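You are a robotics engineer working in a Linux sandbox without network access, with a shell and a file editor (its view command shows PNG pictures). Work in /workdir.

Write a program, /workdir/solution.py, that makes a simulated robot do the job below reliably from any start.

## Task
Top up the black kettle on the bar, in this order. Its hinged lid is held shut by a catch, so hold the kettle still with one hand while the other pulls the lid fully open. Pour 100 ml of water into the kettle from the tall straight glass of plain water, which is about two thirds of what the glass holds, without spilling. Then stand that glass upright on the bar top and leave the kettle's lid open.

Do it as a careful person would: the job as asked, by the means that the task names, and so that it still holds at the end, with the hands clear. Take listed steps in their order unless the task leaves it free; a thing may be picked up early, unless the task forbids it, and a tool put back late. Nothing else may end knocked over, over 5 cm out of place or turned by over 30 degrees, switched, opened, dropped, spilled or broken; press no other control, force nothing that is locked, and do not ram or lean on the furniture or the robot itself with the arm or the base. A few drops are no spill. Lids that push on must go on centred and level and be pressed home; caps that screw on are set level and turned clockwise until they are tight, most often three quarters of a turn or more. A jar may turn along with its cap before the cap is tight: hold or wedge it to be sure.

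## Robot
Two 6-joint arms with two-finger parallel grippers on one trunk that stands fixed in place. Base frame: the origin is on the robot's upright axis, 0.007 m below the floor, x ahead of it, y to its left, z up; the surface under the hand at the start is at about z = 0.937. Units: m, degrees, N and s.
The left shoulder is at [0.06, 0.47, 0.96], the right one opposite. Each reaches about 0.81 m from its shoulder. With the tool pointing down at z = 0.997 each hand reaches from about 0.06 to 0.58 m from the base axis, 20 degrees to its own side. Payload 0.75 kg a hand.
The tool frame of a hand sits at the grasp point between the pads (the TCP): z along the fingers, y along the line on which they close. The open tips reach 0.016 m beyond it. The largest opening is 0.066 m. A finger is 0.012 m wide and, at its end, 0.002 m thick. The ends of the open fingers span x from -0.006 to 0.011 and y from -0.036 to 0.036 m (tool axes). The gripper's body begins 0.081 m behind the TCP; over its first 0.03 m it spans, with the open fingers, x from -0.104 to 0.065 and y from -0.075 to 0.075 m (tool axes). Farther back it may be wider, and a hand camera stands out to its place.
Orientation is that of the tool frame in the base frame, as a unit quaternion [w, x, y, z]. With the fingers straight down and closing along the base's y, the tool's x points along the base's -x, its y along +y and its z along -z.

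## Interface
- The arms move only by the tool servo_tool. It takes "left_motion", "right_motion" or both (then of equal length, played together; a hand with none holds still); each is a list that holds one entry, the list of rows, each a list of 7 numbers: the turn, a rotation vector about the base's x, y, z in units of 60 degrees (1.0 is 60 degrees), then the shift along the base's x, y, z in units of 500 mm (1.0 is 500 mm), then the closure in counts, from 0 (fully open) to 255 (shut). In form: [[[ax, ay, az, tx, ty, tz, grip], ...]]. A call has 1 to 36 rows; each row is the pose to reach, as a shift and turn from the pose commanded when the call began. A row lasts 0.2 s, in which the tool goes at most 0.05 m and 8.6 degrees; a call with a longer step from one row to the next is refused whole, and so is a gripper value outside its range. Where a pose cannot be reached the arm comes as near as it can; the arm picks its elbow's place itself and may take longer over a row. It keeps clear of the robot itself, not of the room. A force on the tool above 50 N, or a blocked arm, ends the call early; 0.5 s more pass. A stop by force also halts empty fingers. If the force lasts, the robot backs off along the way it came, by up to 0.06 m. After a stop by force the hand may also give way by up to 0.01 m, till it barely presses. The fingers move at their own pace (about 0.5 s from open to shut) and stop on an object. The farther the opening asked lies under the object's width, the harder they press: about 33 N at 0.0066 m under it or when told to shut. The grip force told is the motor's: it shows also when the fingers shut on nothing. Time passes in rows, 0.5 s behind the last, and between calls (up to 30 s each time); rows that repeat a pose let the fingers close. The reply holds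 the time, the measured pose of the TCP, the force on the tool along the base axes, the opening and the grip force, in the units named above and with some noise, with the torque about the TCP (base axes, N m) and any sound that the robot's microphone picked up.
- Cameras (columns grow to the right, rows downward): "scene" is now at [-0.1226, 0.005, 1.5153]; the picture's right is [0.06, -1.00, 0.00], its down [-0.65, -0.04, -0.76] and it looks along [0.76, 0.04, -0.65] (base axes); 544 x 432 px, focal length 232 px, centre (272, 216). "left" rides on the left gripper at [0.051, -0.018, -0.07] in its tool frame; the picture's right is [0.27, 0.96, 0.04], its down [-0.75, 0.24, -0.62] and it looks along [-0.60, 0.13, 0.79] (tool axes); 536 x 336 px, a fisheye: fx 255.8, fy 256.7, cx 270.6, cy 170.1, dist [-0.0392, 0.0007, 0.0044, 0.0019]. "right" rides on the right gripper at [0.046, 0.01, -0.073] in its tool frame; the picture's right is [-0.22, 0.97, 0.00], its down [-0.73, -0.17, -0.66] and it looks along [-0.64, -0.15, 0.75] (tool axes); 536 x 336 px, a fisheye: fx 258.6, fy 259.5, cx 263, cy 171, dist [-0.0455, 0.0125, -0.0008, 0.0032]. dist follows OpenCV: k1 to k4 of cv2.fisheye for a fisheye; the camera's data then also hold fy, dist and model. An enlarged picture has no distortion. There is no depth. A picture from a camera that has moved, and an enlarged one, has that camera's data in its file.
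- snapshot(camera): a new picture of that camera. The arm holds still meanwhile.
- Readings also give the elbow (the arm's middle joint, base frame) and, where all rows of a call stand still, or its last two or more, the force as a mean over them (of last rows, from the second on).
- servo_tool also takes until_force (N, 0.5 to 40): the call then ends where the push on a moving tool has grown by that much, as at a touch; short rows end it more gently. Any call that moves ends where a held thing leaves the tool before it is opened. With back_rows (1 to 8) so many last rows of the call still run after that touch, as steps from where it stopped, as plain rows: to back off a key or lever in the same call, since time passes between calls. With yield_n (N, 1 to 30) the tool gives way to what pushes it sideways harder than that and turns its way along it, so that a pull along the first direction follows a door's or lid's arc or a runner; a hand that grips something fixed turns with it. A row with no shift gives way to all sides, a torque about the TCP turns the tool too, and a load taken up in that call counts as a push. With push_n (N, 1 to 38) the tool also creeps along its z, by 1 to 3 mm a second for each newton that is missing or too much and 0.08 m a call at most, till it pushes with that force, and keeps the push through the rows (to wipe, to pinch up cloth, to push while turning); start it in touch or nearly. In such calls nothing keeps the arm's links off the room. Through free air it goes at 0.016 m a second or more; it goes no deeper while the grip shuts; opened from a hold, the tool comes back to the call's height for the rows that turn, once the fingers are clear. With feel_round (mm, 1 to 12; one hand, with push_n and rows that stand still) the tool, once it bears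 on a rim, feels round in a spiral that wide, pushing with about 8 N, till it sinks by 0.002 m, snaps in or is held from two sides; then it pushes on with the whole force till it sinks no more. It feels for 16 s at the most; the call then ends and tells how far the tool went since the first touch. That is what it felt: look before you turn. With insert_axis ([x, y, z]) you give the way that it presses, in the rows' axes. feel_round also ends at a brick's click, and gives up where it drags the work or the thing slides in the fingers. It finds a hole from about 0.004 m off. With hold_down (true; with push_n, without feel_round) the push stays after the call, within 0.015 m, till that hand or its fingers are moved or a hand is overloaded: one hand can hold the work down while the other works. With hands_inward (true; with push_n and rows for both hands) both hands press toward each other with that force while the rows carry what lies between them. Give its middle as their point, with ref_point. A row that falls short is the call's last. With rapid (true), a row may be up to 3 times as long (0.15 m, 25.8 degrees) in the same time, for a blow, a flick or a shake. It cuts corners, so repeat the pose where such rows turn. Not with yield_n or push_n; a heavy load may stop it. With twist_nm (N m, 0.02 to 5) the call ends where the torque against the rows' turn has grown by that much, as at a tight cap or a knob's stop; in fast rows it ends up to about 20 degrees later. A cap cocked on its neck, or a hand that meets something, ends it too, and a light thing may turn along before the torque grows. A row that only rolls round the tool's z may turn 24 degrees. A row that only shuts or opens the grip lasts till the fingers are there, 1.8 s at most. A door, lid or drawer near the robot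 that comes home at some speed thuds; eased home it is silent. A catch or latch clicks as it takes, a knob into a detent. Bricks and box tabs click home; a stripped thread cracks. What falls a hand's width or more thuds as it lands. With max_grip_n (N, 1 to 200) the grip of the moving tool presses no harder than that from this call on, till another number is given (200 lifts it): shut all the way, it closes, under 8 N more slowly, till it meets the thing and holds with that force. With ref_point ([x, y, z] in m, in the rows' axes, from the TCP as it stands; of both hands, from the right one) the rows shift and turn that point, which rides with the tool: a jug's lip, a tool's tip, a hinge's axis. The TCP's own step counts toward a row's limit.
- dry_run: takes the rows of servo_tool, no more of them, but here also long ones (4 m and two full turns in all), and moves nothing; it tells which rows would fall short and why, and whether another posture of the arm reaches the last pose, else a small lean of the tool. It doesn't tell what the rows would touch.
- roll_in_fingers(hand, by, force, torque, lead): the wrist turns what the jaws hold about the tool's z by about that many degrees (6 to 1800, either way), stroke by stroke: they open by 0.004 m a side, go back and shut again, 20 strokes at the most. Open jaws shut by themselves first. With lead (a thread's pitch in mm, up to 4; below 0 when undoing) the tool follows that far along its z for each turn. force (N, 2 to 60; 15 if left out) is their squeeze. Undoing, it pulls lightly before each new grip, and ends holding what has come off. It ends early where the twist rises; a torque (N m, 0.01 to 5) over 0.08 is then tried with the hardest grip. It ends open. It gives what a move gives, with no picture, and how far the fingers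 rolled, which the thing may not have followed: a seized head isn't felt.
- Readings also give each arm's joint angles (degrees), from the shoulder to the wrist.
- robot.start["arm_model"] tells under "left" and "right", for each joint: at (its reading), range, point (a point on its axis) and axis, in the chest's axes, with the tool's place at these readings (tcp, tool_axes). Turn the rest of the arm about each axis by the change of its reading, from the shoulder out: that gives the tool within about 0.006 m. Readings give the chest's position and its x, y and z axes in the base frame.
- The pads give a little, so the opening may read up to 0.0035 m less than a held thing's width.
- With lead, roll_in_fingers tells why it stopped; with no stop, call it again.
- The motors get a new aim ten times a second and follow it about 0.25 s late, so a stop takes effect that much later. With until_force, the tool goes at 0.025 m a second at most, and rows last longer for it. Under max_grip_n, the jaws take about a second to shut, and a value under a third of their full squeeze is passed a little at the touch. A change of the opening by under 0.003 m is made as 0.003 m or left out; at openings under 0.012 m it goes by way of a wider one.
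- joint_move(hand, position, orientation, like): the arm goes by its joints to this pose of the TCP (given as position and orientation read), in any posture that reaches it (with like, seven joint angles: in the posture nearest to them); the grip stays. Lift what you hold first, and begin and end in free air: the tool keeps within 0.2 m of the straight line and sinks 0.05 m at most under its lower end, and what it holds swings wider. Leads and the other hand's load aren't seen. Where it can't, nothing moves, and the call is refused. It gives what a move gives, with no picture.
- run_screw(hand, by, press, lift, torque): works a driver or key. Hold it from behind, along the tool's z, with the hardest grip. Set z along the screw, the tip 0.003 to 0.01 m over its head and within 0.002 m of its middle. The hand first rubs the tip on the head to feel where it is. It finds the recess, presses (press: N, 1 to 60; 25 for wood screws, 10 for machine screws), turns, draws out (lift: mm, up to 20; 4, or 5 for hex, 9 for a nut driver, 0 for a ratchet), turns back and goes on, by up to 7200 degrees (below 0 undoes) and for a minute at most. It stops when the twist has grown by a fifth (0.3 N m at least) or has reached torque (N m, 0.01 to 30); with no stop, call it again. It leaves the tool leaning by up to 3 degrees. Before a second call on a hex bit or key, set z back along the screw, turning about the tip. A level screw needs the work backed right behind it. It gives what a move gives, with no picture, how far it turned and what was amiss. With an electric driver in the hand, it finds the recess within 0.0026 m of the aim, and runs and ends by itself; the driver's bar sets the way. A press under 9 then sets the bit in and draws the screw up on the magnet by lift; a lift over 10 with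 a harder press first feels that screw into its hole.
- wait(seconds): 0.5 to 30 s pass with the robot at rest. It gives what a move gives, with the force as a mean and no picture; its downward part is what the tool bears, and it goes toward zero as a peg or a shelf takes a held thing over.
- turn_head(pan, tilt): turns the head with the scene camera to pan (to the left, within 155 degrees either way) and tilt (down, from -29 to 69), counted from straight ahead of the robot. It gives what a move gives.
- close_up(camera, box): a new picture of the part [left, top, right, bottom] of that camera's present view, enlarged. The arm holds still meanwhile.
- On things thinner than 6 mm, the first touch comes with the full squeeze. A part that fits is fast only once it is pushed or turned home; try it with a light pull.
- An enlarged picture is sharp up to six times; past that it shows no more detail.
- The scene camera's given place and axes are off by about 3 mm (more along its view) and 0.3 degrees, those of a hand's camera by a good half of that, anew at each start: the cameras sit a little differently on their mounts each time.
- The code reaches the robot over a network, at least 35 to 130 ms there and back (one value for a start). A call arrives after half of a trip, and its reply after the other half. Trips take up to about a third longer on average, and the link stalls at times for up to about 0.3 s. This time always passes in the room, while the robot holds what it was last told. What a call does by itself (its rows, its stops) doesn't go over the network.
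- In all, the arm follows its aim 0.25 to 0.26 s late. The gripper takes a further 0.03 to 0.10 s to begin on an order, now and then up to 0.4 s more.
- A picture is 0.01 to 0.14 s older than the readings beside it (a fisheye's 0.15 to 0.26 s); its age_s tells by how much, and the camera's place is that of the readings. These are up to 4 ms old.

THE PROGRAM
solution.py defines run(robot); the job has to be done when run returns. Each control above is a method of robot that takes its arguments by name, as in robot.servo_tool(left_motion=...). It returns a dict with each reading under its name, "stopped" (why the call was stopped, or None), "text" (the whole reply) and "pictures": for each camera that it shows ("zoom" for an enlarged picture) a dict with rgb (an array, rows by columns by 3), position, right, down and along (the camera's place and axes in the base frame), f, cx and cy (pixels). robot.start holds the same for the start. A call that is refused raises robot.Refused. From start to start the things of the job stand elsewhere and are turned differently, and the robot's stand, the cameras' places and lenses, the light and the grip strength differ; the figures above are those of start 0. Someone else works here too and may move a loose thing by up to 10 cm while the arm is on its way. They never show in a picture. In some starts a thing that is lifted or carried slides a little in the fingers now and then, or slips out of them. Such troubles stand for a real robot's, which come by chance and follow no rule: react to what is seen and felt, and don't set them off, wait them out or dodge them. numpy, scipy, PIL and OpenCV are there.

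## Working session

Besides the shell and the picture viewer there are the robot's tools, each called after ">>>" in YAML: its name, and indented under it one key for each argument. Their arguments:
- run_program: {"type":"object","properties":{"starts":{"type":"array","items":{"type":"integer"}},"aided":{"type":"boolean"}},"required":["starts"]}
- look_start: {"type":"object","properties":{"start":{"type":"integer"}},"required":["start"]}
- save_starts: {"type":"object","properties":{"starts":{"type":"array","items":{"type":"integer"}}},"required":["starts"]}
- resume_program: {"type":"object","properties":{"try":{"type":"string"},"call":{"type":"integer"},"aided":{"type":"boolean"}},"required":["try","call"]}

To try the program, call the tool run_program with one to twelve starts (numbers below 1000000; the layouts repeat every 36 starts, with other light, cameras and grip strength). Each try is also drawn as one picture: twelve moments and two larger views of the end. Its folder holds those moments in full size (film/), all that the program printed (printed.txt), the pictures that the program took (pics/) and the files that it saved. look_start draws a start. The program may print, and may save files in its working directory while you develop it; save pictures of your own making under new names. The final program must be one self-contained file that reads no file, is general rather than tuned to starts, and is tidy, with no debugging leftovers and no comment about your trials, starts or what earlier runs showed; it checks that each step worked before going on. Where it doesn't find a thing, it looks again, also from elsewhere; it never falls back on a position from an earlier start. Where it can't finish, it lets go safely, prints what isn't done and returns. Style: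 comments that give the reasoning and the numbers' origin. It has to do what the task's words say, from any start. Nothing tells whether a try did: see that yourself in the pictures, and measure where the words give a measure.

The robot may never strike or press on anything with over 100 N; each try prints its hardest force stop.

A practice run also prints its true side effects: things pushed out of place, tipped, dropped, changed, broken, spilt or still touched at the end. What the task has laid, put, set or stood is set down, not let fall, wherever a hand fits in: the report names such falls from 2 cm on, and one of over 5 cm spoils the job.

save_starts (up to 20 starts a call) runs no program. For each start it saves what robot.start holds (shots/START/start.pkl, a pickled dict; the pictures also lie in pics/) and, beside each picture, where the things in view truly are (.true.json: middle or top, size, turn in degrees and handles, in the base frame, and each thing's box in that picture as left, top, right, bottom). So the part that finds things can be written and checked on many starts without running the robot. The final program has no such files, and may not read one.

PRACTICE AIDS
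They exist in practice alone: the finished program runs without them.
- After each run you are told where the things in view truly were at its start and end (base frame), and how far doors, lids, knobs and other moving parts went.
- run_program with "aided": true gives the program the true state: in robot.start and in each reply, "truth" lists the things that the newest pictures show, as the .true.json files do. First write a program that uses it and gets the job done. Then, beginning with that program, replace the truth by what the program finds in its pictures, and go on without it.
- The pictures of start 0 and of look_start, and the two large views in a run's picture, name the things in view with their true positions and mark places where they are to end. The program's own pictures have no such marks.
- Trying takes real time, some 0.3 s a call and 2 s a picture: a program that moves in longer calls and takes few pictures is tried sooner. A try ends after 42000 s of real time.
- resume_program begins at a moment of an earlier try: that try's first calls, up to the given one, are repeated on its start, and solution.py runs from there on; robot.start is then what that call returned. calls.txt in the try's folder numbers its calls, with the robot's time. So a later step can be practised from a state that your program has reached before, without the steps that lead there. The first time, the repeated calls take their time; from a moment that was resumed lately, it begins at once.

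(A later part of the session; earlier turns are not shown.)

>>> run_program:
  starts: [30,12,22,2,33]
  aided: true

```text
start 30: the program ran to its end; ended at 1030 s after 421 calls; force stops 0; side effects: none; picture: runs/032_start30/film.png
truly, at the start (base frame, m): kettle middle [0.523, 0.033, 1.035], turned 33.0 degrees; kettle lid middle [0.499, 0.019, 1.135], turned to -0.0 degrees (shut 0.0, open 82.0); tall glass middle [0.549, 0.245, 1.012], turned 46.0 degrees; bar top top [0.686, 0.189, 0.937], turned -91.0 degrees; light switch rocker middle [0.533, -0.567, 1.3], turned to 7.0 degrees (shut -7.0, open 7.0); plug middle [0.466, -0.805, 0.933], turned -91.0 degrees
truly, at the end (base frame, m): kettle middle [0.528, 0.025, 1.035], turned 47.0 degrees; kettle lid middle [0.542, 0.041, 1.193], turned to 81.9 degrees (shut 0.0, open 82.0); tall glass middle [0.551, 0.243, 1.012], turned 45.0 degrees; bar top top [0.686, 0.189, 0.937], turned -91.0 degrees; light switch rocker middle [0.533, -0.567, 1.3], turned to 7.0 degrees (shut -7.0, open 7.0)
truly, parts that move: kettle lid turns from 0 (shut) to 82 (open) degrees: -0 at the start, -0 to 82 on the way, 81.9 at the end; light switch rocker turns from -7 (shut) to 7 (open) degrees: 7 at the start, 7 to 7 on the way, 7 at the end; kettle switch turns from 0 (shut) to 14 (open) degrees: -0 at the start, -0 to -0 on the way, 0 at the end; right bar cupboard drawer slides from 0 (shut) to 455 (open) mm: 0 at the start, 0 to 0 on the way, 0 at the end; gift box lid turns from 0 (shut) to 170 (open) degrees: -0 at the start, -0 to -0 on the way, -0 at the end; top left bar cupboard drawer slides from 0 (shut) to 455 (open) mm: 0 at the start, 0 to 0 on the way, 0 at the end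; second left bar cupboard drawer slides from 0 (shut) to 455 (open) mm: 0 at the start, 0 to 0 on the way, 0 at the end
Done: about 104 ml poured.
l60 l34 O l76 r76 Pl r-88 O l-93 O l-42 l-28 [65.6 47.0 27.2] scene [72.8 29.6]

start 12: the program ran to its end; ended at 1251 s after 539 calls; force stops 0; side effects: none; picture: runs/032_start12/film.png
truly, at the start (base frame, m): kettle middle [0.58, -0.147, 1.021], turned -96.0 degrees; kettle lid middle [0.584, -0.119, 1.122], turned to -0.0 degrees (shut 0.0, open 82.0); tall glass middle [0.572, 0.075, 0.998], turned -114.0 degrees; bar top top [0.74, 0.001, 0.923], turned -84.0 degrees; kettle switch middle [0.482, -0.16, 0.945], turned to -0.0 degrees (shut 0.0, open 14.0)
truly, at the end (base frame, m): kettle middle [0.58, -0.146, 1.021], turned -95.0 degrees; kettle lid middle [0.579, -0.168, 1.179], turned to 82.0 degrees (shut 0.0, open 82.0); tall glass middle [0.545, 0.198, 0.998], turned -114.0 degrees; bar top top [0.74, 0.001, 0.923], turned -84.0 degrees
truly, parts that move: kettle lid turns from 0 (shut) to 82 (open) degrees: -0 at the start, -0 to 82 on the way, 82 at the end; kettle switch turns from 0 (shut) to 14 (open) degrees: -0 at the start, -0 to -0 on the way, 0 at the end; right bar cupboard drawer slides from 0 (shut) to 455 (open) mm: 0 at the start, 0 to 0 on the way, 0 at the end; gift box lid turns from 0 (shut) to 170 (open) degrees: -0 at the start, -0 to -0 on the way, -0 at the end; top left bar cupboard drawer slides from 0 (shut) to 455 (open) mm: 0 at the start, 0 to 0 on the way, 0 at the end; light switch rocker turns from -7 (shut) to 7 (open) degrees: 7 at the start, 7 to 7 on the way, 7 at the end; second left bar cupboard drawer slides from 0 (shut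) to 455 (open) mm: 0 at the start, 0 to 0 on the way, 0 at the end
Trouble: stopped in row 26 (right hand): the arm was blocked; the commanded pose is now th
Trouble: stopped in row 25 (right hand): the arm was blocked; the commanded pose is now th
Done: about 96 ml poured.
r-60 O O r5 O O O r-2 O O Gl r91 Pl r-31 [70.1 49.1 34.4] scene [71.6 35.6]

start 22: the program ran to its end; ended at 626 s after 243 calls; force stops 0; side effects: none; picture: runs/032_start22/film.png
truly, at the start (base frame, m): kettle middle [0.519, -0.524, 1.026], turned 93.0 degrees; kettle lid middle [0.52, -0.552, 1.127], turned to -0.0 degrees (shut 0.0, open 82.0); tall glass middle [0.706, -0.3, 1.003], turned 133.0 degrees; bar top top [0.642, -0.464, 0.928], turned -95.0 degrees; kettle switch middle [0.614, -0.495, 0.95], turned to -0.0 degrees (shut 0.0, open 14.0)
truly, at the end (base frame, m): kettle middle [0.518, -0.524, 1.026], turned 93.0 degrees; kettle lid middle [0.516, -0.503, 1.184], turned to 81.9 degrees (shut 0.0, open 82.0); tall glass middle [0.633, -0.32, 1.003], turned 133.0 degrees; bar top top [0.642, -0.464, 0.928], turned -95.0 degrees
truly, parts that move: kettle lid turns from 0 (shut) to 82 (open) degrees: -0 at the start, -0 to 82 on the way, 81.9 at the end; kettle switch turns from 0 (shut) to 14 (open) degrees: -0 at the start, -0 to -0 on the way, 0 at the end; top left bar cupboard drawer slides from 0 (shut) to 455 (open) mm: 0 at the start, 0 to 0 on the way, 0 at the end; right bar cupboard drawer slides from 0 (shut) to 455 (open) mm: 0 at the start, 0 to 0 on the way, 0 at the end; second left bar cupboard drawer slides from 0 (shut) to 455 (open) mm: 0 at the start, 0 to 0 on the way, 0 at the end; atomiser button slides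 from 0 (shut) to 4 (open) mm: -0 at the start, -0 to -0 on the way, -0 at the end; gift box lid turns from 0 (shut) to 170 (open) degrees: -0 at the start, -0 to -0 on the way, -0 at the end
Done: about 102 ml poured.
r30 r12 O r-26 Gr Pr r2 [70.4 50.6 32.6] scene [72.2 31.4]

start 2: the program ran to its end; ended at 917 s after 393 calls; force stops 0; side effects: none; picture: runs/032_start2/film.png
truly, at the start (base frame, m): kettle middle [0.554, -0.169, 1.033], turned -1.0 degrees; kettle lid middle [0.526, -0.168, 1.134], turned to -0.0 degrees (shut 0.0, open 82.0); tall glass middle [0.701, 0.122, 1.01], turned -41.0 degrees
truly, at the end (base frame, m): kettle middle [0.552, -0.192, 1.033], turned -14.0 degrees; kettle lid middle [0.573, -0.197, 1.191], turned to 81.8 degrees (shut 0.0, open 82.0); tall glass middle [0.653, 0.238, 1.01], turned -42.0 degrees; bar top top [0.758, -0.159, 0.935], turned -92.0 degrees; kettle switch middle [0.552, -0.292, 0.957], turned to 0.0 degrees (shut 0.0, open 14.0)
truly, parts that move: kettle lid turns from 0 (shut) to 82 (open) degrees: -0 at the start, -0 to 82 on the way, 81.8 at the end; gift box lid turns from 0 (shut) to 170 (open) degrees: -0 at the start, -0 to -0 on the way, -0 at the end; right bar cupboard drawer slides from 0 (shut) to 455 (open) mm: 0 at the start, 0 to 0 on the way, 0 at the end; kettle switch turns from 0 (shut) to 14 (open) degrees: -0 at the start, -0 to -0 on the way, 0 at the end; top left bar cupboard drawer slides from 0 (shut) to 455 (open) mm: 0 at the start, 0 to 0 on the way, 0 at the end; light switch rocker turns from -7 (shut) to 7 (open) degrees: 7 at the start, 7 to 7 on the way, 7 at the end; second left bar cupboard drawer slides from 0 (shut) to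 455 (open) mm: 0 at the start, 0 to 0 on the way, 0 at the end; atomiser button slides from 0 (shut) to 4 (open) mm: -0 at the start, -0 to -0 on the way, -0 at the end
Trouble: row 1 steps farther than a row can; nothing moved
Trouble: the left hand fell short
Done: about 101 ml poured.
r-105 r-45 r-5 O O r76 r36 r20 Gl Pl r27 r42 [72.8 55.4 35.3] scene [73.1 34.7]

start 33: the program ran to its end; ended at 393 s after 176 calls; force stops 0; side effects: none; picture: runs/032_start33/film.png
truly, at the start (base frame, m): kettle middle [0.34, -0.052, 1.02], turned -76.0 degrees; kettle lid middle [0.334, -0.025, 1.121], turned to -0.0 degrees (shut 0.0, open 82.0); tall glass middle [0.575, 0.16, 0.997], turned 127.0 degrees; bar top top [0.638, 0.115, 0.922], turned -94.0 degrees; light switch rocker middle [0.456, -0.635, 1.285], turned to 7.0 degrees (shut -7.0, open 7.0); hip flask cap middle [0.682, -0.349, 1.015], turned -99.0 degrees; kettle switch middle [0.252, -0.099, 0.944], turned to -0.0 degrees (shut 0.0, open 14.0); round hip flask middle [0.682, -0.349, 0.97], turned -99.0 degrees
truly, at the end (base frame, m): kettle middle [0.346, -0.052, 1.02], turned -76.0 degrees; kettle lid middle [0.352, -0.073, 1.179], turned to 81.9 degrees (shut 0.0, open 82.0); tall glass middle [0.576, 0.16, 0.997], turned 126.0 degrees; bar top top [0.638, 0.115, 0.922], turned -94.0 degrees; light switch rocker middle [0.456, -0.635, 1.285], turned to 7.0 degrees (shut -7.0, open 7.0); kettle switch middle [0.258, -0.099, 0.944], turned to 0.0 degrees (shut 0.0, open 14.0)
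truly, parts that move: kettle lid turns from 0 (shut) to 82 (open) degrees: -0 at the start, -0 to 82 on the way, 81.9 at the end; light switch rocker turns from -7 (shut) to 7 (open) degrees: 7 at the start, 7 to 7 on the way, 7 at the end; kettle switch turns from 0 (shut) to 14 (open) degrees: -0 at the start, -0 to -0 on the way, 0 at the end; right bar cupboard drawer slides from 0 (shut) to 455 (open) mm: 0 at the start, 0 to 0 on the way, 0 at the end; gift box lid turns from 0 (shut) to 170 (open) degrees: -0 at the start, -0 to -0 on the way, -0 at the end; top left bar cupboard drawer slides from 0 (shut) to 455 (open) mm: 0 at the start, 0 to 0 on the way, 0 at the end; second left bar cupboard drawer slides from 0 (shut) to 455 (open) mm: 0 at the start, 0 to 0 on the way, 0 at the end
Done: about 103 ml poured.
r-45 O Pl r41 [71.0 52.1 32.9] scene [71.9 33.2]
```

```bash
cd /workdir && cat mk.sh && wc -l src/* && ls runs | tail -12
```

```text
#!/bin/sh
cd /workdir
if [ "$1" = final ]; then cat src/*.py > solution.py; else cat src/*.py dev/spy.py dev/trace.py > solution.py; fi
python -c "exec(open('solution.py').read())" && wc -l solution.py
  198 src/10_geometry.py
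  217 src/20_vision.py
  100 src/30_kettle.py
   64 src/40_glass.py
  209 src/50_arm.py
  141 src/60_room.py
   92 src/65_find.py
  266 src/70_plans.py
  153 src/80_eyes.py
  291 src/90_job.py
 1731 total
029_start18
029_start2
029_start22
029_start30
029_start33
030_start12
031_start30
032_start12
032_start2
032_start22
032_start30
032_start33
```

```bash
cd /workdir && cat src/90_job.py
```

```text
# ---------------------------------------------------------------- the job
WANTED, NEAR_ENOUGH = 100, 6  # ml
ML_PER_M = 2700  # the glass's inner section, of radius 29.3 mm
DRY_TILT = 55 * DEG  # nothing runs out yet
BACK = (shift(z=-0.1),)


def tilt_for(level):
    """The tilt that leaves this level in the glass: 76 degrees for 50 mm, and 3.4 mm a degree."""
    return (76 + (0.0504 - level) / 0.0034) * DEG


class Job:
    """Looks at the bar, does the next step that is due, clears the hands, and looks again. So
    each step is checked by the next look, and what went wrong is due once more."""

    def __init__(self, robot):
        self.robot, self.room, readings = robot, Room(), dict(robot.start)
        self.arms = left, right = [Arm(robot, readings, side) for side in SHOULDER]
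        left.other, right.other = right, left
        self.eyes = Eyes(robot, self.room, self.arms)
        self.engaged = []  # for each hand at a thing: its arm, its opening and its steps back
        self.levels = []  # of the water, as read in the hand
        self.kettle_handled = False  # since it was last surveyed

    @property
    def poured(self):
        return ML_PER_M * (self.levels[0] - self.levels[-1]) if self.levels else 0.0

    def work(self):
        patience = 40  # a job takes 3 to 10 steps; when it runs out, the hands still get clear
        while patience > -10:
            try:
                if self.room.bar is None:
                    self.eyes.find_bar()
                self.clear_hands()
                self.survey()
                if patience <= 0 or not self.advance():
                    break
                patience -= 1
            except (Trouble, self.robot.Refused) as trouble:
                print(f"Trouble: {trouble}")
                patience -= 3
        self.report()

    def advance(self):
        """Do the next step; returns False where none is left."""
        room, arms = self.room, self.arms
        if room.lid < FULLY_OPEN:
            plan = plan_opening(room, arms, 0.45)
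            if plan:
                self.open_lid(*plan)
            elif ways(room, "kettle", arms, *HANDLE_GRASPS[room.lid]):
                self.move_kettle(plan_move(room, arms, lambda there: plan_opening(there, arms, 0.7)))
            else:
                self.move_kettle(plan_spin(room, arms), OFF_KNOB)
        elif self.poured < WANTED - NEAR_ENOUGH:
            way, liftable = plan_filling(room, arms, 0.35) or (None, False)
            if liftable:
                self.fill(way)
            elif way:
                self.lead(way, "glass", BACK)
            else:
                self.move_kettle(plan_move(room, arms, lambda there: plan_filling(there, arms, 0.65)))
        else:
            astray = room.astray(room.kettle)
            way = astray > 0.55 and plan_move(
                room, arms, lambda there: room.astray(there.kettle) < min(0.85, astray - 0.15))
            if not way and astray < 0.9:
                return False
            self.move_kettle(way)
        return True

    def report(self):
        room = self.room
        undone = [text for text, done in (
            ("the lid is not open", room.lid == FULLY_OPEN),
            (f"{self.poured:.0f} ml are poured, not {WANTED}", abs(self.poured - WANTED) < 15),
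            ("the glass is not seen to stand on the bar", room.glass is not None and not room.carried),
            ("the kettle is not in its place", room.kettle is not None and room.astray(room.kettle) < 1),
        ) if not done]
        print(f"Not done: {'; '.join(undone)}." if undone else f"Done: about {self.poured:.0f} ml poured.")

    def survey(self):
        room, before = self.room, self.room.kettle
        self.locate("kettle")
        if before is None:
            room.kettle_home = room.kettle
        elif not self.kettle_handled and norm(place(room.kettle) - place(before)) > 0.015:
            room.kettle_home = room.kettle @ inverse(before) @ room.kettle_home  # someone moved it
        self.kettle_handled = False
        self.locate("glass")

    def locate(self, thing):
        """Look where the thing was, then all over the bar, then from either side with the hands."""
        room, eyes, last = self.room, self.eyes, getattr(self.room, thing)
        if last is not None and (eyes.share_shown(eyes.scene, thing, last) <= IN_VIEW and thing == "glass"
                                 or eyes.shows_at(thing, last)):
            return
        if thing == "glass":
            room.glass = None
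        if eyes.search(thing):
            return
        for arm in self.arms:
            self.travel(arm, arm.angles(lookout(room, arm)))
            found = eyes.search_from(arm, thing)
            self.travel(arm, arm.rest)
            if found:
                return
        raise Trouble(f"the {thing} is not to be seen")

    def travel(self, arm, goal):
        """Go to these joint angles past all things, with a held glass no more than 42 degrees over."""
        still = arm.other.balls(arm.other.q)

        def clearance(q):
            balls = arm.balls(q)
            spare = np.minimum(self.room.clearance(balls), apart(balls, still))
            if arm.load is None:
                return spare
            upright = (tool_pose(arm.side, q) @ arm.load)[:, 2, 2] > np.cos(42 * DEG)
            borne = burden(q) < max(arm.strength, burden(arm.q), burden(goal)) + 0.03
            return np.where(upright & borne, spare, -1)

        if not arm.aim_known:
            arm.jump(arm.aim)
        arm.follow(route(arm, goal, clearance), 1.0 if arm.load is None else 0.5)

    def take(self, way, thing, steps_back):
        """Come in with two looks on the way, and shut the fingers on the thing."""
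        arm, (opening, width) = way.arm, (WIDE, GLASS_GAP) if thing == "glass" else (AJAR, 0.019)

        def aimed_poses():
            if not self.eyes.aim_at(arm, thing):
                if thing == "glass":
                    self.room.glass = None
                raise Trouble(f"the {arm.side} hand does not see the {thing} where it was")
            return getattr(self.room, thing) @ way.poses

        self.travel(arm, way.q[0])
        self.eyes.check_kettle()
        arm.glide_to(aimed_poses()[1])
        self.engaged.append((arm, opening, steps_back))
        _, near, _, grasp = aimed_poses()[:4]
        self.kettle_handled |= thing == "kettle"
        arm.grip(opening)
        within = np.array([0.002, 0.002, 0.002] if steps_back is OFF_KNOB else [0.004, 0.001, 0.004])
        arm.settle(near @ shift(z=0.01), within * [1, 1, 2])
        arm.glide_to(grasp, 0.3)
        arm.settle(grasp, within)
        arm.grip(0)
        if abs(arm.gap - width) > 0.008:
            raise Trouble(f"the {arm.side} fingers shut to {1000 * arm.gap:.0f} mm at the {thing}")

    def clear_hands(self):
        """Set down what is carried, let go, the hand that came last first, and draw back."""
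        while self.engaged:
            arm, opening, steps_back = self.engaged[-1]
            if arm.load is not None and arm.gap > GLASS_GAP / 2:
                try:
                    self.set_down(arm, place(self.room.glass))
                except Trouble:  # even a stalled arm can still go down
                    self.set_down(arm, place(arm.tool @ arm.load))
            arm.load, self.room.carried = None, False
            self.engaged.pop()
            arm.grip(opening)
            for T in arm.tool @ steps_back:
                arm.glide_to(T, 0.3)
        for arm in self.arms:
            if arm.closure:
                arm.grip(WIDE)
            if sweep(arm.q - arm.rest) > 0.04:
                self.travel(arm, arm.rest)

    def move_kettle(self, way, steps_back=BACK):
        """Slide the kettle along a way. Where there is none, more room may give one."""
        if way:
            return self.lead(way, "kettle", steps_back)
        between = norm(place(self.room.glass) - place(self.room.kettle))
        way = between < 0.4 and plan_draw(self.room, self.arms, between + 0.12)
        if not way:
            raise Trouble("the hands cannot bring the kettle to where it is needed")
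        return self.lead(way, "glass", BACK)

    def lead(self, way, thing, steps_back):
        """Slide a thing over the bar along a way."""
        self.take(way, thing, steps_back)
        tools = getattr(self.room, thing) @ way.poses[3:-2]
        way.arm.glide_through(tools, 0.15 if thing == "glass" else 0.3)
        way.arm.settle(tools[-1])
        if thing == "glass":
            self.room.glass = tools[-1] @ inverse(way.poses[3])

    def open_lid(self, hold, pull):
        """A stiff catch holds more than the kettle weighs, and a pull on the lid's arc would tip
        the kettle. So first the hands strain against each other, more and more till the knob
        comes up: the knob up, forward and over, the handle back and down."""
        self.take(hold, "kettle", BACK)
        self.take(pull, "kettle", OFF_KNOB)
        holder, opener, kettle = hold.arm, pull.arm, self.room.kettle
        easy, shut, starts = holder.aim, opener.tool, (holder.read_angles(), opener.read_angles())
        back, hinge = kettle[:3, 0], kettle[:3, 1]
        self.room.lid = FULLY_OPEN  # so the hands go round it, till the next look tells
        for force in range(6, 31, 3):
            holder.strain(starts[0], force * (0.4 * back - 0.3 * Z))
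            opener.strain(starts[1], force * (Z - 0.4 * back), 0.15 * force * hinge)
            risen = opener.tool[2, 3] - shut[2, 3]
            if risen > 0.0004 * force or norm(opener.reading("contact_force")) > 40:
                break
        holder.play([easy])
        swing = lid_pose(np.linspace(risen / norm(KNOB - HINGE), OVERPULL, 40))
        opener.glide_through([opener.tool, *kettle @ swing @ pull.poses[3]], 0.3)

    def fill(self, way):
        room, arm = self.room, way.arm
        self.take(way, "glass", BACK)
        heading, grasp = turn(Z, bearing(way.poses[3][:3, 2])), arm.tool
        arm.load, room.glass, room.carried = inverse(way.poses[3]) @ heading, room.glass @ heading, True
        arm.glide_to(shift(z=0.025) @ grasp, 0.2)
        if arm.stalled:
            arm.strength = 0.95 * burden(arm.q)
            arm.glide_to(shift(z=-0.003) @ grasp, 0.1)
            arm.load = None
            raise Trouble(f"the {arm.side} arm cannot lift the glass this far out")
        arm.glide_to(LIFT @ grasp, 0.2)
        self.eyes.check_load(arm)
        poses, costs, styles = pour_styles(arm.load)
        for pour in ways(room, "kettle", [arm], poses, costs, laden=5):
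            self.travel(arm, pour.q[0])
            return self.pour(arm, styles[pour.index])
        raise Trouble("the glass cannot be tipped over the kettle as it sits in the hand")

    def pour(self, arm, style):
        """Pour about half, read the level, and pour the rest at the tilt that this has taught."""
        def tip(end, step):
            start = np.arccos((arm.tool @ arm.load)[2, 2])
            tilts = np.linspace(start, end, 2 + int(abs(end - start) / step))[1:]
            tools = self.room.kettle @ tipped(*style, tilts) @ inverse(arm.load)
            arm.follow(arm.angles(tools), 0.5)
            arm.settle(tools[-1], 0.006)

        def gauge():
            arm.wait(1.5)  # till the water is still
            self.room.level = read_level(*self.eyes.check_load(arm), self.room.level)
            self.levels.append(self.room.level)

        gauge()
        extra = 0.0
        for aim in (55, WANTED, WANTED, WANTED):
            if self.poured < aim - NEAR_ENOUGH:
                self.eyes.check_kettle()
                level = self.levels[0] - aim / ML_PER_M
                tilt = min(tilt_for(level) + extra, MOST_TILT)
                try:
                    tip(DRY_TILT, 3 * DEG)
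                    self.eyes.check_load(arm)
                    tip(tilt, 1 * DEG)
                    self.room.level = level
                    arm.wait(4)  # till the stream has dried up
                finally:
                    tip(LEAST_TILT, 3 * DEG)
                gauge()
                extra = tilt - tilt_for(self.room.level)

    def set_down(self, arm, around):
        """Stand the glass at this place of the bar, or else as near to it as there is room."""
        room, (x, y) = self.room, grid(*[np.arange(-5, 6) * 0.03] * 2)
        for spot in shift(around[0] + x, around[1] + y, room.glass[2, 3])[np.argsort(np.hypot(x, y))]:
            there = room.but(glass=spot @ pose(room.glass[:3, :3]))
            clear = room.clearance(glass_balls(LIFT @ spot)) > 0.012 and from_edge(room, spot).min() > 0.05
            found = clear and glass_ways(there, arm, arm.load)
            if found:
                break
        else:
            raise Trouble("there is no room to stand the glass")
        self.travel(arm, found[0].q[-1])
        with suppress(Trouble):
            self.eyes.check_load(arm)
        room.glass = there.glass @ turn(Z, bearing(found[0].poses[3][:3, 2]))
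        tool = room.glass @ inverse(arm.load)
        # The arm is soft, a third of a newton a millimetre, so it may aim under the bar top.
        steps = [arm.tool, *shift(z=np.arange(0.018, -0.08, -0.007)) @ tool]
        for pair in zip(steps, steps[1:]):
            arm.glide_through(pair, 0.12)
            if arm.propped:
                return
        raise Trouble("the glass does not come to stand")


def run(robot):
    Job(robot).work()
```

```bash
cd /workdir && cat src/10_geometry.py src/50_arm.py
```

```text
from collections import namedtuple
from contextlib import suppress
from itertools import cycle, islice

import cv2
import numpy as np
from scipy import ndimage
from scipy.sparse import csr_matrix
from scipy.sparse.csgraph import dijkstra
from scipy.spatial import KDTree
from scipy.spatial.transform import Rotation

DEG = np.pi / 180
X, Y, Z = np.eye(3)


class Trouble(Exception):
    """A step did not work; the message says what was seen or felt."""


# ---------------------------------------------------------------- geometry
# A pose is a 4 x 4 matrix. All helpers take stacks of them as well.

def norm(v):
    return np.linalg.norm(v, axis=-1)


def unit(v):
    return v / np.maximum(norm(v), 1e-12)[..., None]


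def wrap(angle):
    return (angle + np.pi) % (2 * np.pi) - np.pi


def bearing(v):
    return np.arctan2(v[..., 1], v[..., 0])


def pose(axes=np.eye(3), at=np.zeros(3)):
    axes, at = np.asarray(axes), np.asarray(at)
    out = np.zeros(np.broadcast_shapes(axes.shape[:-2], at.shape[:-1]) + (4, 4))
    out[..., :3, :3], out[..., :3, 3], out[..., 3, 3] = axes, at, 1
    return out


def shift(x=0.0, y=0.0, z=0.0):
    return pose(at=np.stack(np.broadcast_arrays(x, y, z), -1))


def turn(axis, angle):
    angle = np.asarray(angle, float)[..., None, None]
    k = np.cross(np.eye(3), axis)
    return pose(np.eye(3) + np.sin(angle) * k + (1 - np.cos(angle)) * k @ k)


def twist(step):
    """The pose of six numbers: a shift and a rotation vector."""
    return pose(Rotation.from_rotvec(step[..., 3:]).as_matrix(), step[..., :3])


def rotvec(T):
    return Rotation.from_matrix(T[..., :3, :3]).as_rotvec()


def inverse(T):
    back = np.swapaxes(T[..., :3, :3], -1, -2)
    return pose(back, -(back @ T[..., :3, 3:])[..., 0])


def place(T):
    return T[..., :3, 3]


def carry(T, points):
    """Points of T's frame in the frame that T is given in."""
    points = np.asarray(points, float)
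    if points.ndim == 1:
        return T[..., :3, :3] @ points + place(T)
    return points @ np.swapaxes(T[..., :3, :3], -1, -2) + place(T)[..., None, :]


def glide(A, B, count=None):
    """Poses on the straight way from A (left out) to B, 1 cm or 3 degrees apart."""
    spin, way = rotvec(B @ inverse(A)), place(B) - place(A)
    count = count or 1 + int(max(norm(way) / 0.01, norm(spin) / (3 * DEG)))
    part = np.arange(1, count + 1)[:, None] / count
    return pose(Rotation.from_rotvec(part * spin).as_matrix() @ A[:3, :3], place(A) + part * way)


def grid(*ranges):
    return [g.ravel() for g in np.meshgrid(*ranges, indexing="ij")]


def to_segment(points, a, b):
    a, way = np.asarray(a), np.subtract(b, a)
    part = np.clip((points - a) @ way / (way @ way), 0, 1)
    return norm(points - a - part[..., None] * way)


def to_corner(a, b):
    """Signed distance to a solid from the signed distances to two faces at right angles."""
    return np.hypot(np.maximum(a, 0), np.maximum(b, 0)) + np.minimum(np.maximum(a, b), 0)


# ---------------------------------------------------------------- the arms' build
# Lengths and ranges as robot.start["arm_model"] gives them. The wrist's axes meet in a
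# point, so the joint angles of a pose follow in closed form. The left arm counts its
# first, fourth and sixth joint the other way round.
SHOULDER = {"left": np.array([0.06, 0.47, 0.96]), "right": np.array([0.06, -0.47, 0.96])}
SENSE = {"left": np.array([-1, 1, 1, -1, 1, -1]), "right": np.ones(6)}
UPPER_ARM, FOREARM, HAND, CRANK = 0.3059, 0.3000, 0.1998, 11.28 * DEG
LOWEST = np.array([-175, -104, 2, -175, -105, -175]) * DEG
HIGHEST = np.array([175, 70, 178, 175, 126, 175]) * DEG


def arm_frames(side, q):
    """Poses of the elbow and the tool at joint angles q."""
    q = np.moveaxis(np.asarray(q), -1, 0)
    elbow = shift(*SHOULDER[side]) @ turn(Z, q[0]) @ turn(Y, q[1] + CRANK) @ shift(z=UPPER_ARM)
    wrist = elbow @ turn(Y, q[2] - CRANK) @ shift(z=FOREARM)
    return elbow, wrist @ turn(Z, q[3]) @ turn(Y, q[4]) @ turn(Z, q[5]) @ shift(z=HAND)


def tool_pose(side, q):
    return arm_frames(side, q)[1]


def joint_angles(shoulder, T, bend):
    """Joint angles of tool pose T, elbow up, the wrist bent to side +1 or -1; NaN out of reach."""
    x, y, z = np.moveaxis(place(T) - HAND * T[..., :3, 2] - shoulder, -1, 0)
    cos = (x * x + y * y + z * z - UPPER_ARM ** 2 - FOREARM ** 2) / (2 * UPPER_ARM * FOREARM)
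    waist, fold = np.arctan2(y, x), np.arccos(np.where(np.abs(cos) < 1, cos, np.nan))
    lean = np.arctan2(np.hypot(x, y), z) - np.arctan2(FOREARM * np.sin(fold), UPPER_ARM + FOREARM * cos)
    # The tool's axes in the forearm's frame give the wrist's three angles.
    x, y, z = np.moveaxis(T[..., :3, :3], (-2, -1), (0, 1))
    x, y = np.cos(waist) * x + np.sin(waist) * y, np.cos(waist) * y - np.sin(waist) * x
    cos, sin = np.cos(lean + fold), np.sin(lean + fold)
    x, z = cos * x - sin * z, cos * z + sin * x
    return np.stack([waist, lean - CRANK, fold + CRANK, np.arctan2(bend * y[2], bend * x[2]),
                     bend * np.arccos(np.clip(z[2], -1, 1)), np.arctan2(bend * z[1], -bend * z[0])], -1)


def leeway(q):
    """The angle left to the nearest joint end, straight wrist or straight elbow.

    At a straight wrist a small turn of the tool swings two joints far round. Near a straight
    elbow the joints' friction reads as a force of 22 N / sin(fold), and 50 N stop the arm.
    """
    ends = np.minimum(q - LOWEST, HIGHEST - q).min(-1)
    straight = np.minimum(q[..., 2] - CRANK - 28 * DEG, np.abs(q[..., 4]) - 8 * DEG)
    return np.nan_to_num(np.minimum(ends, straight), nan=-1.0)


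def moments(q):
    """The moments (N m) on the shoulder of the arm's own weight and of a full glass in the
    hand. The masses are estimates: upper arm 0.8, forearm 0.74, hand 0.71 and glass 0.42 kg."""
    lean, slope = q[..., 1] + CRANK, q[..., 1] + q[..., 2]
    outward = np.sin(slope) * np.cos(q[..., 4]) + np.cos(slope) * np.sin(q[..., 4]) * np.cos(q[..., 3])
    spans = np.stack([UPPER_ARM * np.sin(lean), FOREARM * np.sin(slope), HAND * outward], -1)
    return spans @ [20.0, 11.5, 3.6], spans @ [4.1, 4.1, 3.7]


def burden(q):
    """How hard it is to carry the glass at these joint angles; 1 is as much as is asked of an arm.

    The shoulder's motor stalls when it has to lift about 11.6 N m. The glass also adds to the
    friction, which then reads as 35 N where the elbow is folded by 45 degrees.
    """
    fold = np.minimum(q[..., 2] - CRANK, 90 * DEG)
    return np.maximum(sum(moments(q)) / 11.0, np.sqrt(np.sin(45 * DEG) / np.sin(fold)))


def hand_balls(gap):
    """Balls (x, y, z, radius) that cover the hand, in the tool frame, measured off pictures."""
    finger = [(0.002, 0.002, 0.012, 0.005), (0.002, 0.005, -0.002, 0.007),
              (-0.006, 0.010, -0.018, 0.008), (0.009, 0.010, -0.018, 0.008),
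              (-0.011, 0.015, -0.036, 0.011), (0.013, 0.015, -0.036, 0.011),
              (-0.015, 0.017, -0.054, 0.012), (0.019, 0.017, -0.054, 0.012),
              (0.0, 0.018, -0.074, 0.018)]
    fingers = [(x, s * (gap / 2 + y), z, r) for x, y, z, r in finger for s in (1, -1)]
    rail = [(x, y, -0.091, 0.015) for x in (-0.01, 0.01) for y in np.linspace(-0.063, 0.063, 6)]
    camera = [(0.055, 0.012, -0.079, 0.016), (0.055, -0.012, -0.079, 0.016)]
    bracket = [(-0.055, 0, -0.125, 0.024), (-0.088, 0, -0.115, 0.031)]
    wrist = [(-0.01, 0, -0.12, 0.034), (0, 0, -0.16, 0.03), (0, 0, -0.2, 0.036)]
    return np.array(fingers + rail + camera + bracket + wrist)


def arm_balls(side, q, gap):
    """Centres and radii of the balls that cover hand and forearm; the fingertips come first."""
    elbow, tool = arm_frames(side, q)
    hand = hand_balls(gap)
    centres = carry(tool, hand[:, :3])
    part = np.linspace(0, 0.84, 6)[:, None]
    forearm = place(elbow)[..., None, :] * (1 - part) + centres[..., -1:, :] * part
    return np.concatenate([centres, forearm], -2), np.r_[hand[:, 3], np.full(6, 0.04)]


# ---------------------------------------------------------------- one arm
WIDE = 0.066  # the hand's largest opening
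MOST_LAG = np.array([1.5, 4.8, 3.5, 6, 6, 8]) * DEG  # of each joint behind its aim, if all is well
GIVE = np.array([0.6, 0.2, 0.3, 0.6, 0.3, 0.6]) * DEG  # of each joint under 1 N m, roughly


def to_fingers(p, gap):
    """Roughly the distance to the two wedge-shaped fingers, in the tool frame."""
    x, y, z = p[..., 0] - 0.002, np.abs(p[..., 1]) - gap / 2, p[..., 2]
    return np.max([np.abs(x) - np.interp(z, [-0.08, -0.05, 0.016], [0.024, 0.03, 0.006]),
                   np.interp(z, [-0.08, 0.016], [0.009, 0]) - y,
                   y - np.interp(z, [-0.04, 0.016], [0.026, 0.002]), z - 0.016, -0.08 - z], 0)


class Arm:
    """Moves one arm along paths of true joint angles, and learns how its readings are off."""

    def __init__(self, robot, readings, side):
        self.robot, self.readings, self.side, self.other = robot, readings, side, None
        self.mount = inverse(self.read_pose()) @ View(robot.start["pictures"][side]).camera
        # What has to be added to the readings: six joint angles and a shift. Seen against
        # the kettle, nearly all of the "2 to 6 degrees" sits in the waist and the wrist.
        self.offsets = np.zeros(9)
        self.doubt = np.diag(np.r_[np.array([0.9, 0.3, 0.3, 2.2, 2, 2.4]) * DEG, [0.003] * 3] ** 2)
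        self.aim = self.read_angles() - np.array([0, 0.2, 0.3, 0, 0, 0]) * DEG  # sag at rest
        self.aim_known, self.closure = True, 0
        self.rest = self.angles(shift(-0.08) @ self.tool)  # out of the scene camera's way
        self.load = None  # the glass's pose in the tool frame while it is held
        self.strength = 1.0  # the burden that it is trusted with

    def reading(self, name):
        return self.readings[f"{self.side}_{name}"]

    def read_pose(self):
        axes = Rotation.from_quat(np.roll(self.reading("orientation"), -1)).as_matrix()
        return pose(axes, self.reading("position"))

    def read_angles(self):
        q = np.delete(self.reading("joint angles"), 2) * DEG * SENSE[self.side]
        finer = joint_angles(SHOULDER[self.side], self.read_pose(), 1)  # the pose has more digits
        return np.r_[finer[:3], q[3:]] if q[2] > CRANK + 10 * DEG else q

    @property
    def gap(self):
        return self.reading("finger_gap")

    @property
    def q(self):
        return self.read_angles() + self.offsets[:6]

    @property
    def tool(self):
        return shift(*self.offsets[6:]) @ tool_pose(self.side, self.q)

    @property
    def stalled(self):
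        return self.read_angles()[1] - self.aim[1] > MOST_LAG[1]

    @property
    def propped(self):  # in free air a laden hand hangs at least 7 mm under its aim
        return self.read_pose()[2, 3] > tool_pose(self.side, self.aim)[2, 3]

    def angles(self, T, bend=None):
        bend = np.copysign(1, self.q[4]) if bend is None else bend
        return joint_angles(SHOULDER[self.side] + self.offsets[6:], T, bend)

    def balls(self, q):
        centres, radii = arm_balls(self.side, q, self.gap)
        if self.load is not None:
            more = glass_balls(tool_pose(self.side, q) @ self.load)
            centres, radii = np.concatenate([centres, more[0]], -2), np.r_[radii, more[1]]
        return centres + self.offsets[6:], radii

    def trail(self, q, way, before):
        """How far each joint comes to rest from its aim after moving this way.

        Friction makes a dead band, widest in the shoulder, where it grows with the moment
        that is lifted. The degrees were read off the joints in free air.
        """
        own, held = np.array(moments(q)) * [1, self.load is not None]
        rising = np.array([-0.2, 0.25 + 0.13 * held, -0.25 + 0.2 * held, -0.2, -0.15, -0.1]) * DEG
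        falling = np.array([0.15, 1.6 + 0.18 * own + 0.25 * held, 0.95 + 0.2 * held, 0.1, 0.25, 0.1]) * DEG
        return np.where(way > 0.03 * DEG, rising, np.where(way < -0.03 * DEG, falling, before))

    def follow(self, path, speed):
        """Go through these joint angles at a share of the top speed."""
        path = np.reshape(path, (-1, 6))
        if np.isnan(path).any():
            raise Trouble(f"the {self.side} hand cannot reach that far")
        q, aims = self.read_angles(), [self.aim]
        for target in path[path[:, 4] != 0] - self.offsets[:6]:
            aim = target - self.trail(target, target - q, q - aims[-1])
            if aim[4] * aims[-1][4] < 0:
                self.play(aims[1:])
                self.jump(aim)
                aims = [self.aim]
            A, B = tool_pose(self.side, [aims[-1], aim])
            rows = max(norm(place(B) - place(A)) / 0.04, norm(rotvec(B @ inverse(A))) / (7.5 * DEG),
                       np.abs(aim - aims[-1]).max() / (12 * DEG))
            aims += list(np.linspace(aims[-1], aim, 2 + int(rows / speed))[1:])
            q = target
        self.play(aims[1:])

    def play(self, aims):
        for first in range(0, len(aims), 36):
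            part = np.array(aims[first:first + 36])
            A, B = tool_pose(self.side, self.aim), tool_pose(self.side, part)
            rows = np.c_[rotvec(B @ inverse(A)) / (60 * DEG), (place(B) - place(A)) / 0.5,
                         np.full(len(B), self.closure)]
            self.take_in(self.robot.servo_tool(**{f"{self.side}_motion": [rows.tolist()]}), part[-1])

    def jump(self, aim):
        """A short move by the joints. Unlike rows it can pass through a straight wrist, and it
        is absolute, so the aim is known again after it. If it is refused, rows have to do."""
        T = tool_pose(self.side, aim)
        try:
            reply = self.robot.joint_move(
                hand=self.side, position=place(T).tolist(),
                orientation=np.roll(Rotation.from_matrix(T[:3, :3]).as_quat(), 1).tolist(),
                like=np.insert(aim * SENSE[self.side] / DEG, 2, 0).tolist())
        except self.robot.Refused:
            return
        self.aim_known = True
        self.take_in(reply, aim)

    def take_in(self, reply, aim):
        """Take in the reply to a move. To fall short by little more than the dead band is no harm."""
        self.readings.update(reply)
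        self.aim = aim
        if reply["stopped"]:
            for arm in self, self.other:  # a stop makes both arms aim at where they are
                arm.aim, arm.aim_known = arm.read_angles(), False
            raise Trouble(reply["stopped"])
        if "out of reach" in reply["text"]:
            self.aim_known = False
            if np.any(np.abs(self.read_angles() - aim) > MOST_LAG):
                self.aim = self.read_angles()
                raise Trouble(f"the {self.side} hand fell short")

    def glide_through(self, poses, speed):
        path = np.concatenate([glide(A, B) for A, B in zip(poses, poses[1:])])
        self.follow(self.angles(path), speed)

    def glide_to(self, T, speed=0.5):
        self.glide_through([self.tool, T], speed)

    def wait(self, seconds):
        self.readings.update(self.robot.wait(seconds=seconds))

    def settle(self, T, within=0.004):
        """Nudge the joints till the tool is at T, within so much along each of its axes. What is
        near enough is left alone, since a joint that turns back has to cross its dead band."""
        for _ in range(4):
            miss = carry(inverse(T), place(self.tool))
            if np.all(np.abs(miss) < within):
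                break
            goal = self.angles(T @ shift(*(miss * (np.abs(miss) < within))))
            short, slack = np.clip(goal - self.q, -2 * DEG, 2 * DEG), self.read_angles() - self.aim
            short *= np.abs(short) > np.array([0.06, 0.12, 0.15, 0.4, 0.3, 0.4]) * DEG
            # A joint that already pulls harder than the dead band says keeps that pull.
            band = self.trail(goal, short, slack)
            nudge = short + 0.9 * np.where((slack - band) * short > 0, slack - band, 0)
            self.play([self.aim + nudge / 2, self.aim + nudge])

    def strain(self, start, force, torque=np.zeros(3)):
        """Aim such that the tool, if held at the read angles `start`, exerts about this much."""
        T, nudged = tool_pose(self.side, start), tool_pose(self.side, start + 1e-4 * np.eye(6))
        lead = GIVE * ((place(nudged) - place(T)) @ force + rotvec(nudged @ inverse(T)) @ torque) / 1e-4
        aim = start + lead - self.trail(start, lead, start - self.aim)
        aim[1] = max(aim[1], self.read_angles()[1] - MOST_LAG[1])  # the shoulder can lift no harder
        self.play(np.linspace(self.aim, aim, 5)[1:])

    def grip(self, opening):
        self.closure = round(255 * (1 - opening / WIDE))
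        self.play([self.aim] * 2)

    def view(self, unhidden=lambda points, eye: True):
        """A picture from the hand's camera, placed by the corrected readings."""
        self.wait(0.5)  # a fisheye's picture is 0.26 s old
        picture = dict(self.robot.snapshot(camera=self.side)["pictures"][self.side])
        tool, gap = self.tool, self.gap
        picture.update(zip(("right", "down", "along", "position"), (tool @ self.mount)[:3].T))

        def past_fingers(points, eye):
            steps = np.minimum(np.arange(0.02, 0.125, 0.004)[:, None], norm(points - eye))
            rays = carry(inverse(tool), eye + steps[..., None] * unit(points - eye))
            return (to_fingers(rays, gap).min(0) > 0.003) & unhidden(points, eye)
        return View(picture, past_fingers)

    def seeming(self, T):
        """How each offset would make a thing at pose T seem to shift and turn, in its frame."""
        nudges = 1e-4 * np.eye(9)
        tools = pose(at=self.offsets[6:] + nudges[:, 6:]) @ tool_pose(self.side, self.q + nudges[:, :6])
        seen = inverse(T) @ self.tool @ inverse(tools) @ T
        return np.c_[place(seen), rotvec(seen)].T / 1e-4

    def freedom(self, T):
        """The rows for fit() that stand for the doubt about the offsets, which drift with posture."""
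        self.doubt += np.diag(np.r_[np.array([0.1, 0.1, 0.1, 0.3, 0.3, 0.3]) * DEG, [0.0025] * 3] ** 2)
        return (self.seeming(T) @ np.linalg.cholesky(self.doubt)).T

    def calibrate(self, T, seen, spread):
        """A Kalman step: a thing known to be at pose T seemed to be at `seen`."""
        H, miss = self.seeming(T), inverse(T) @ seen
        gain = self.doubt @ H.T @ np.linalg.inv(H @ self.doubt @ H.T + np.diag(spread) ** 2)
        self.offsets += gain @ np.r_[place(miss), rotvec(miss)]
        self.doubt -= gain @ H @ self.doubt
```

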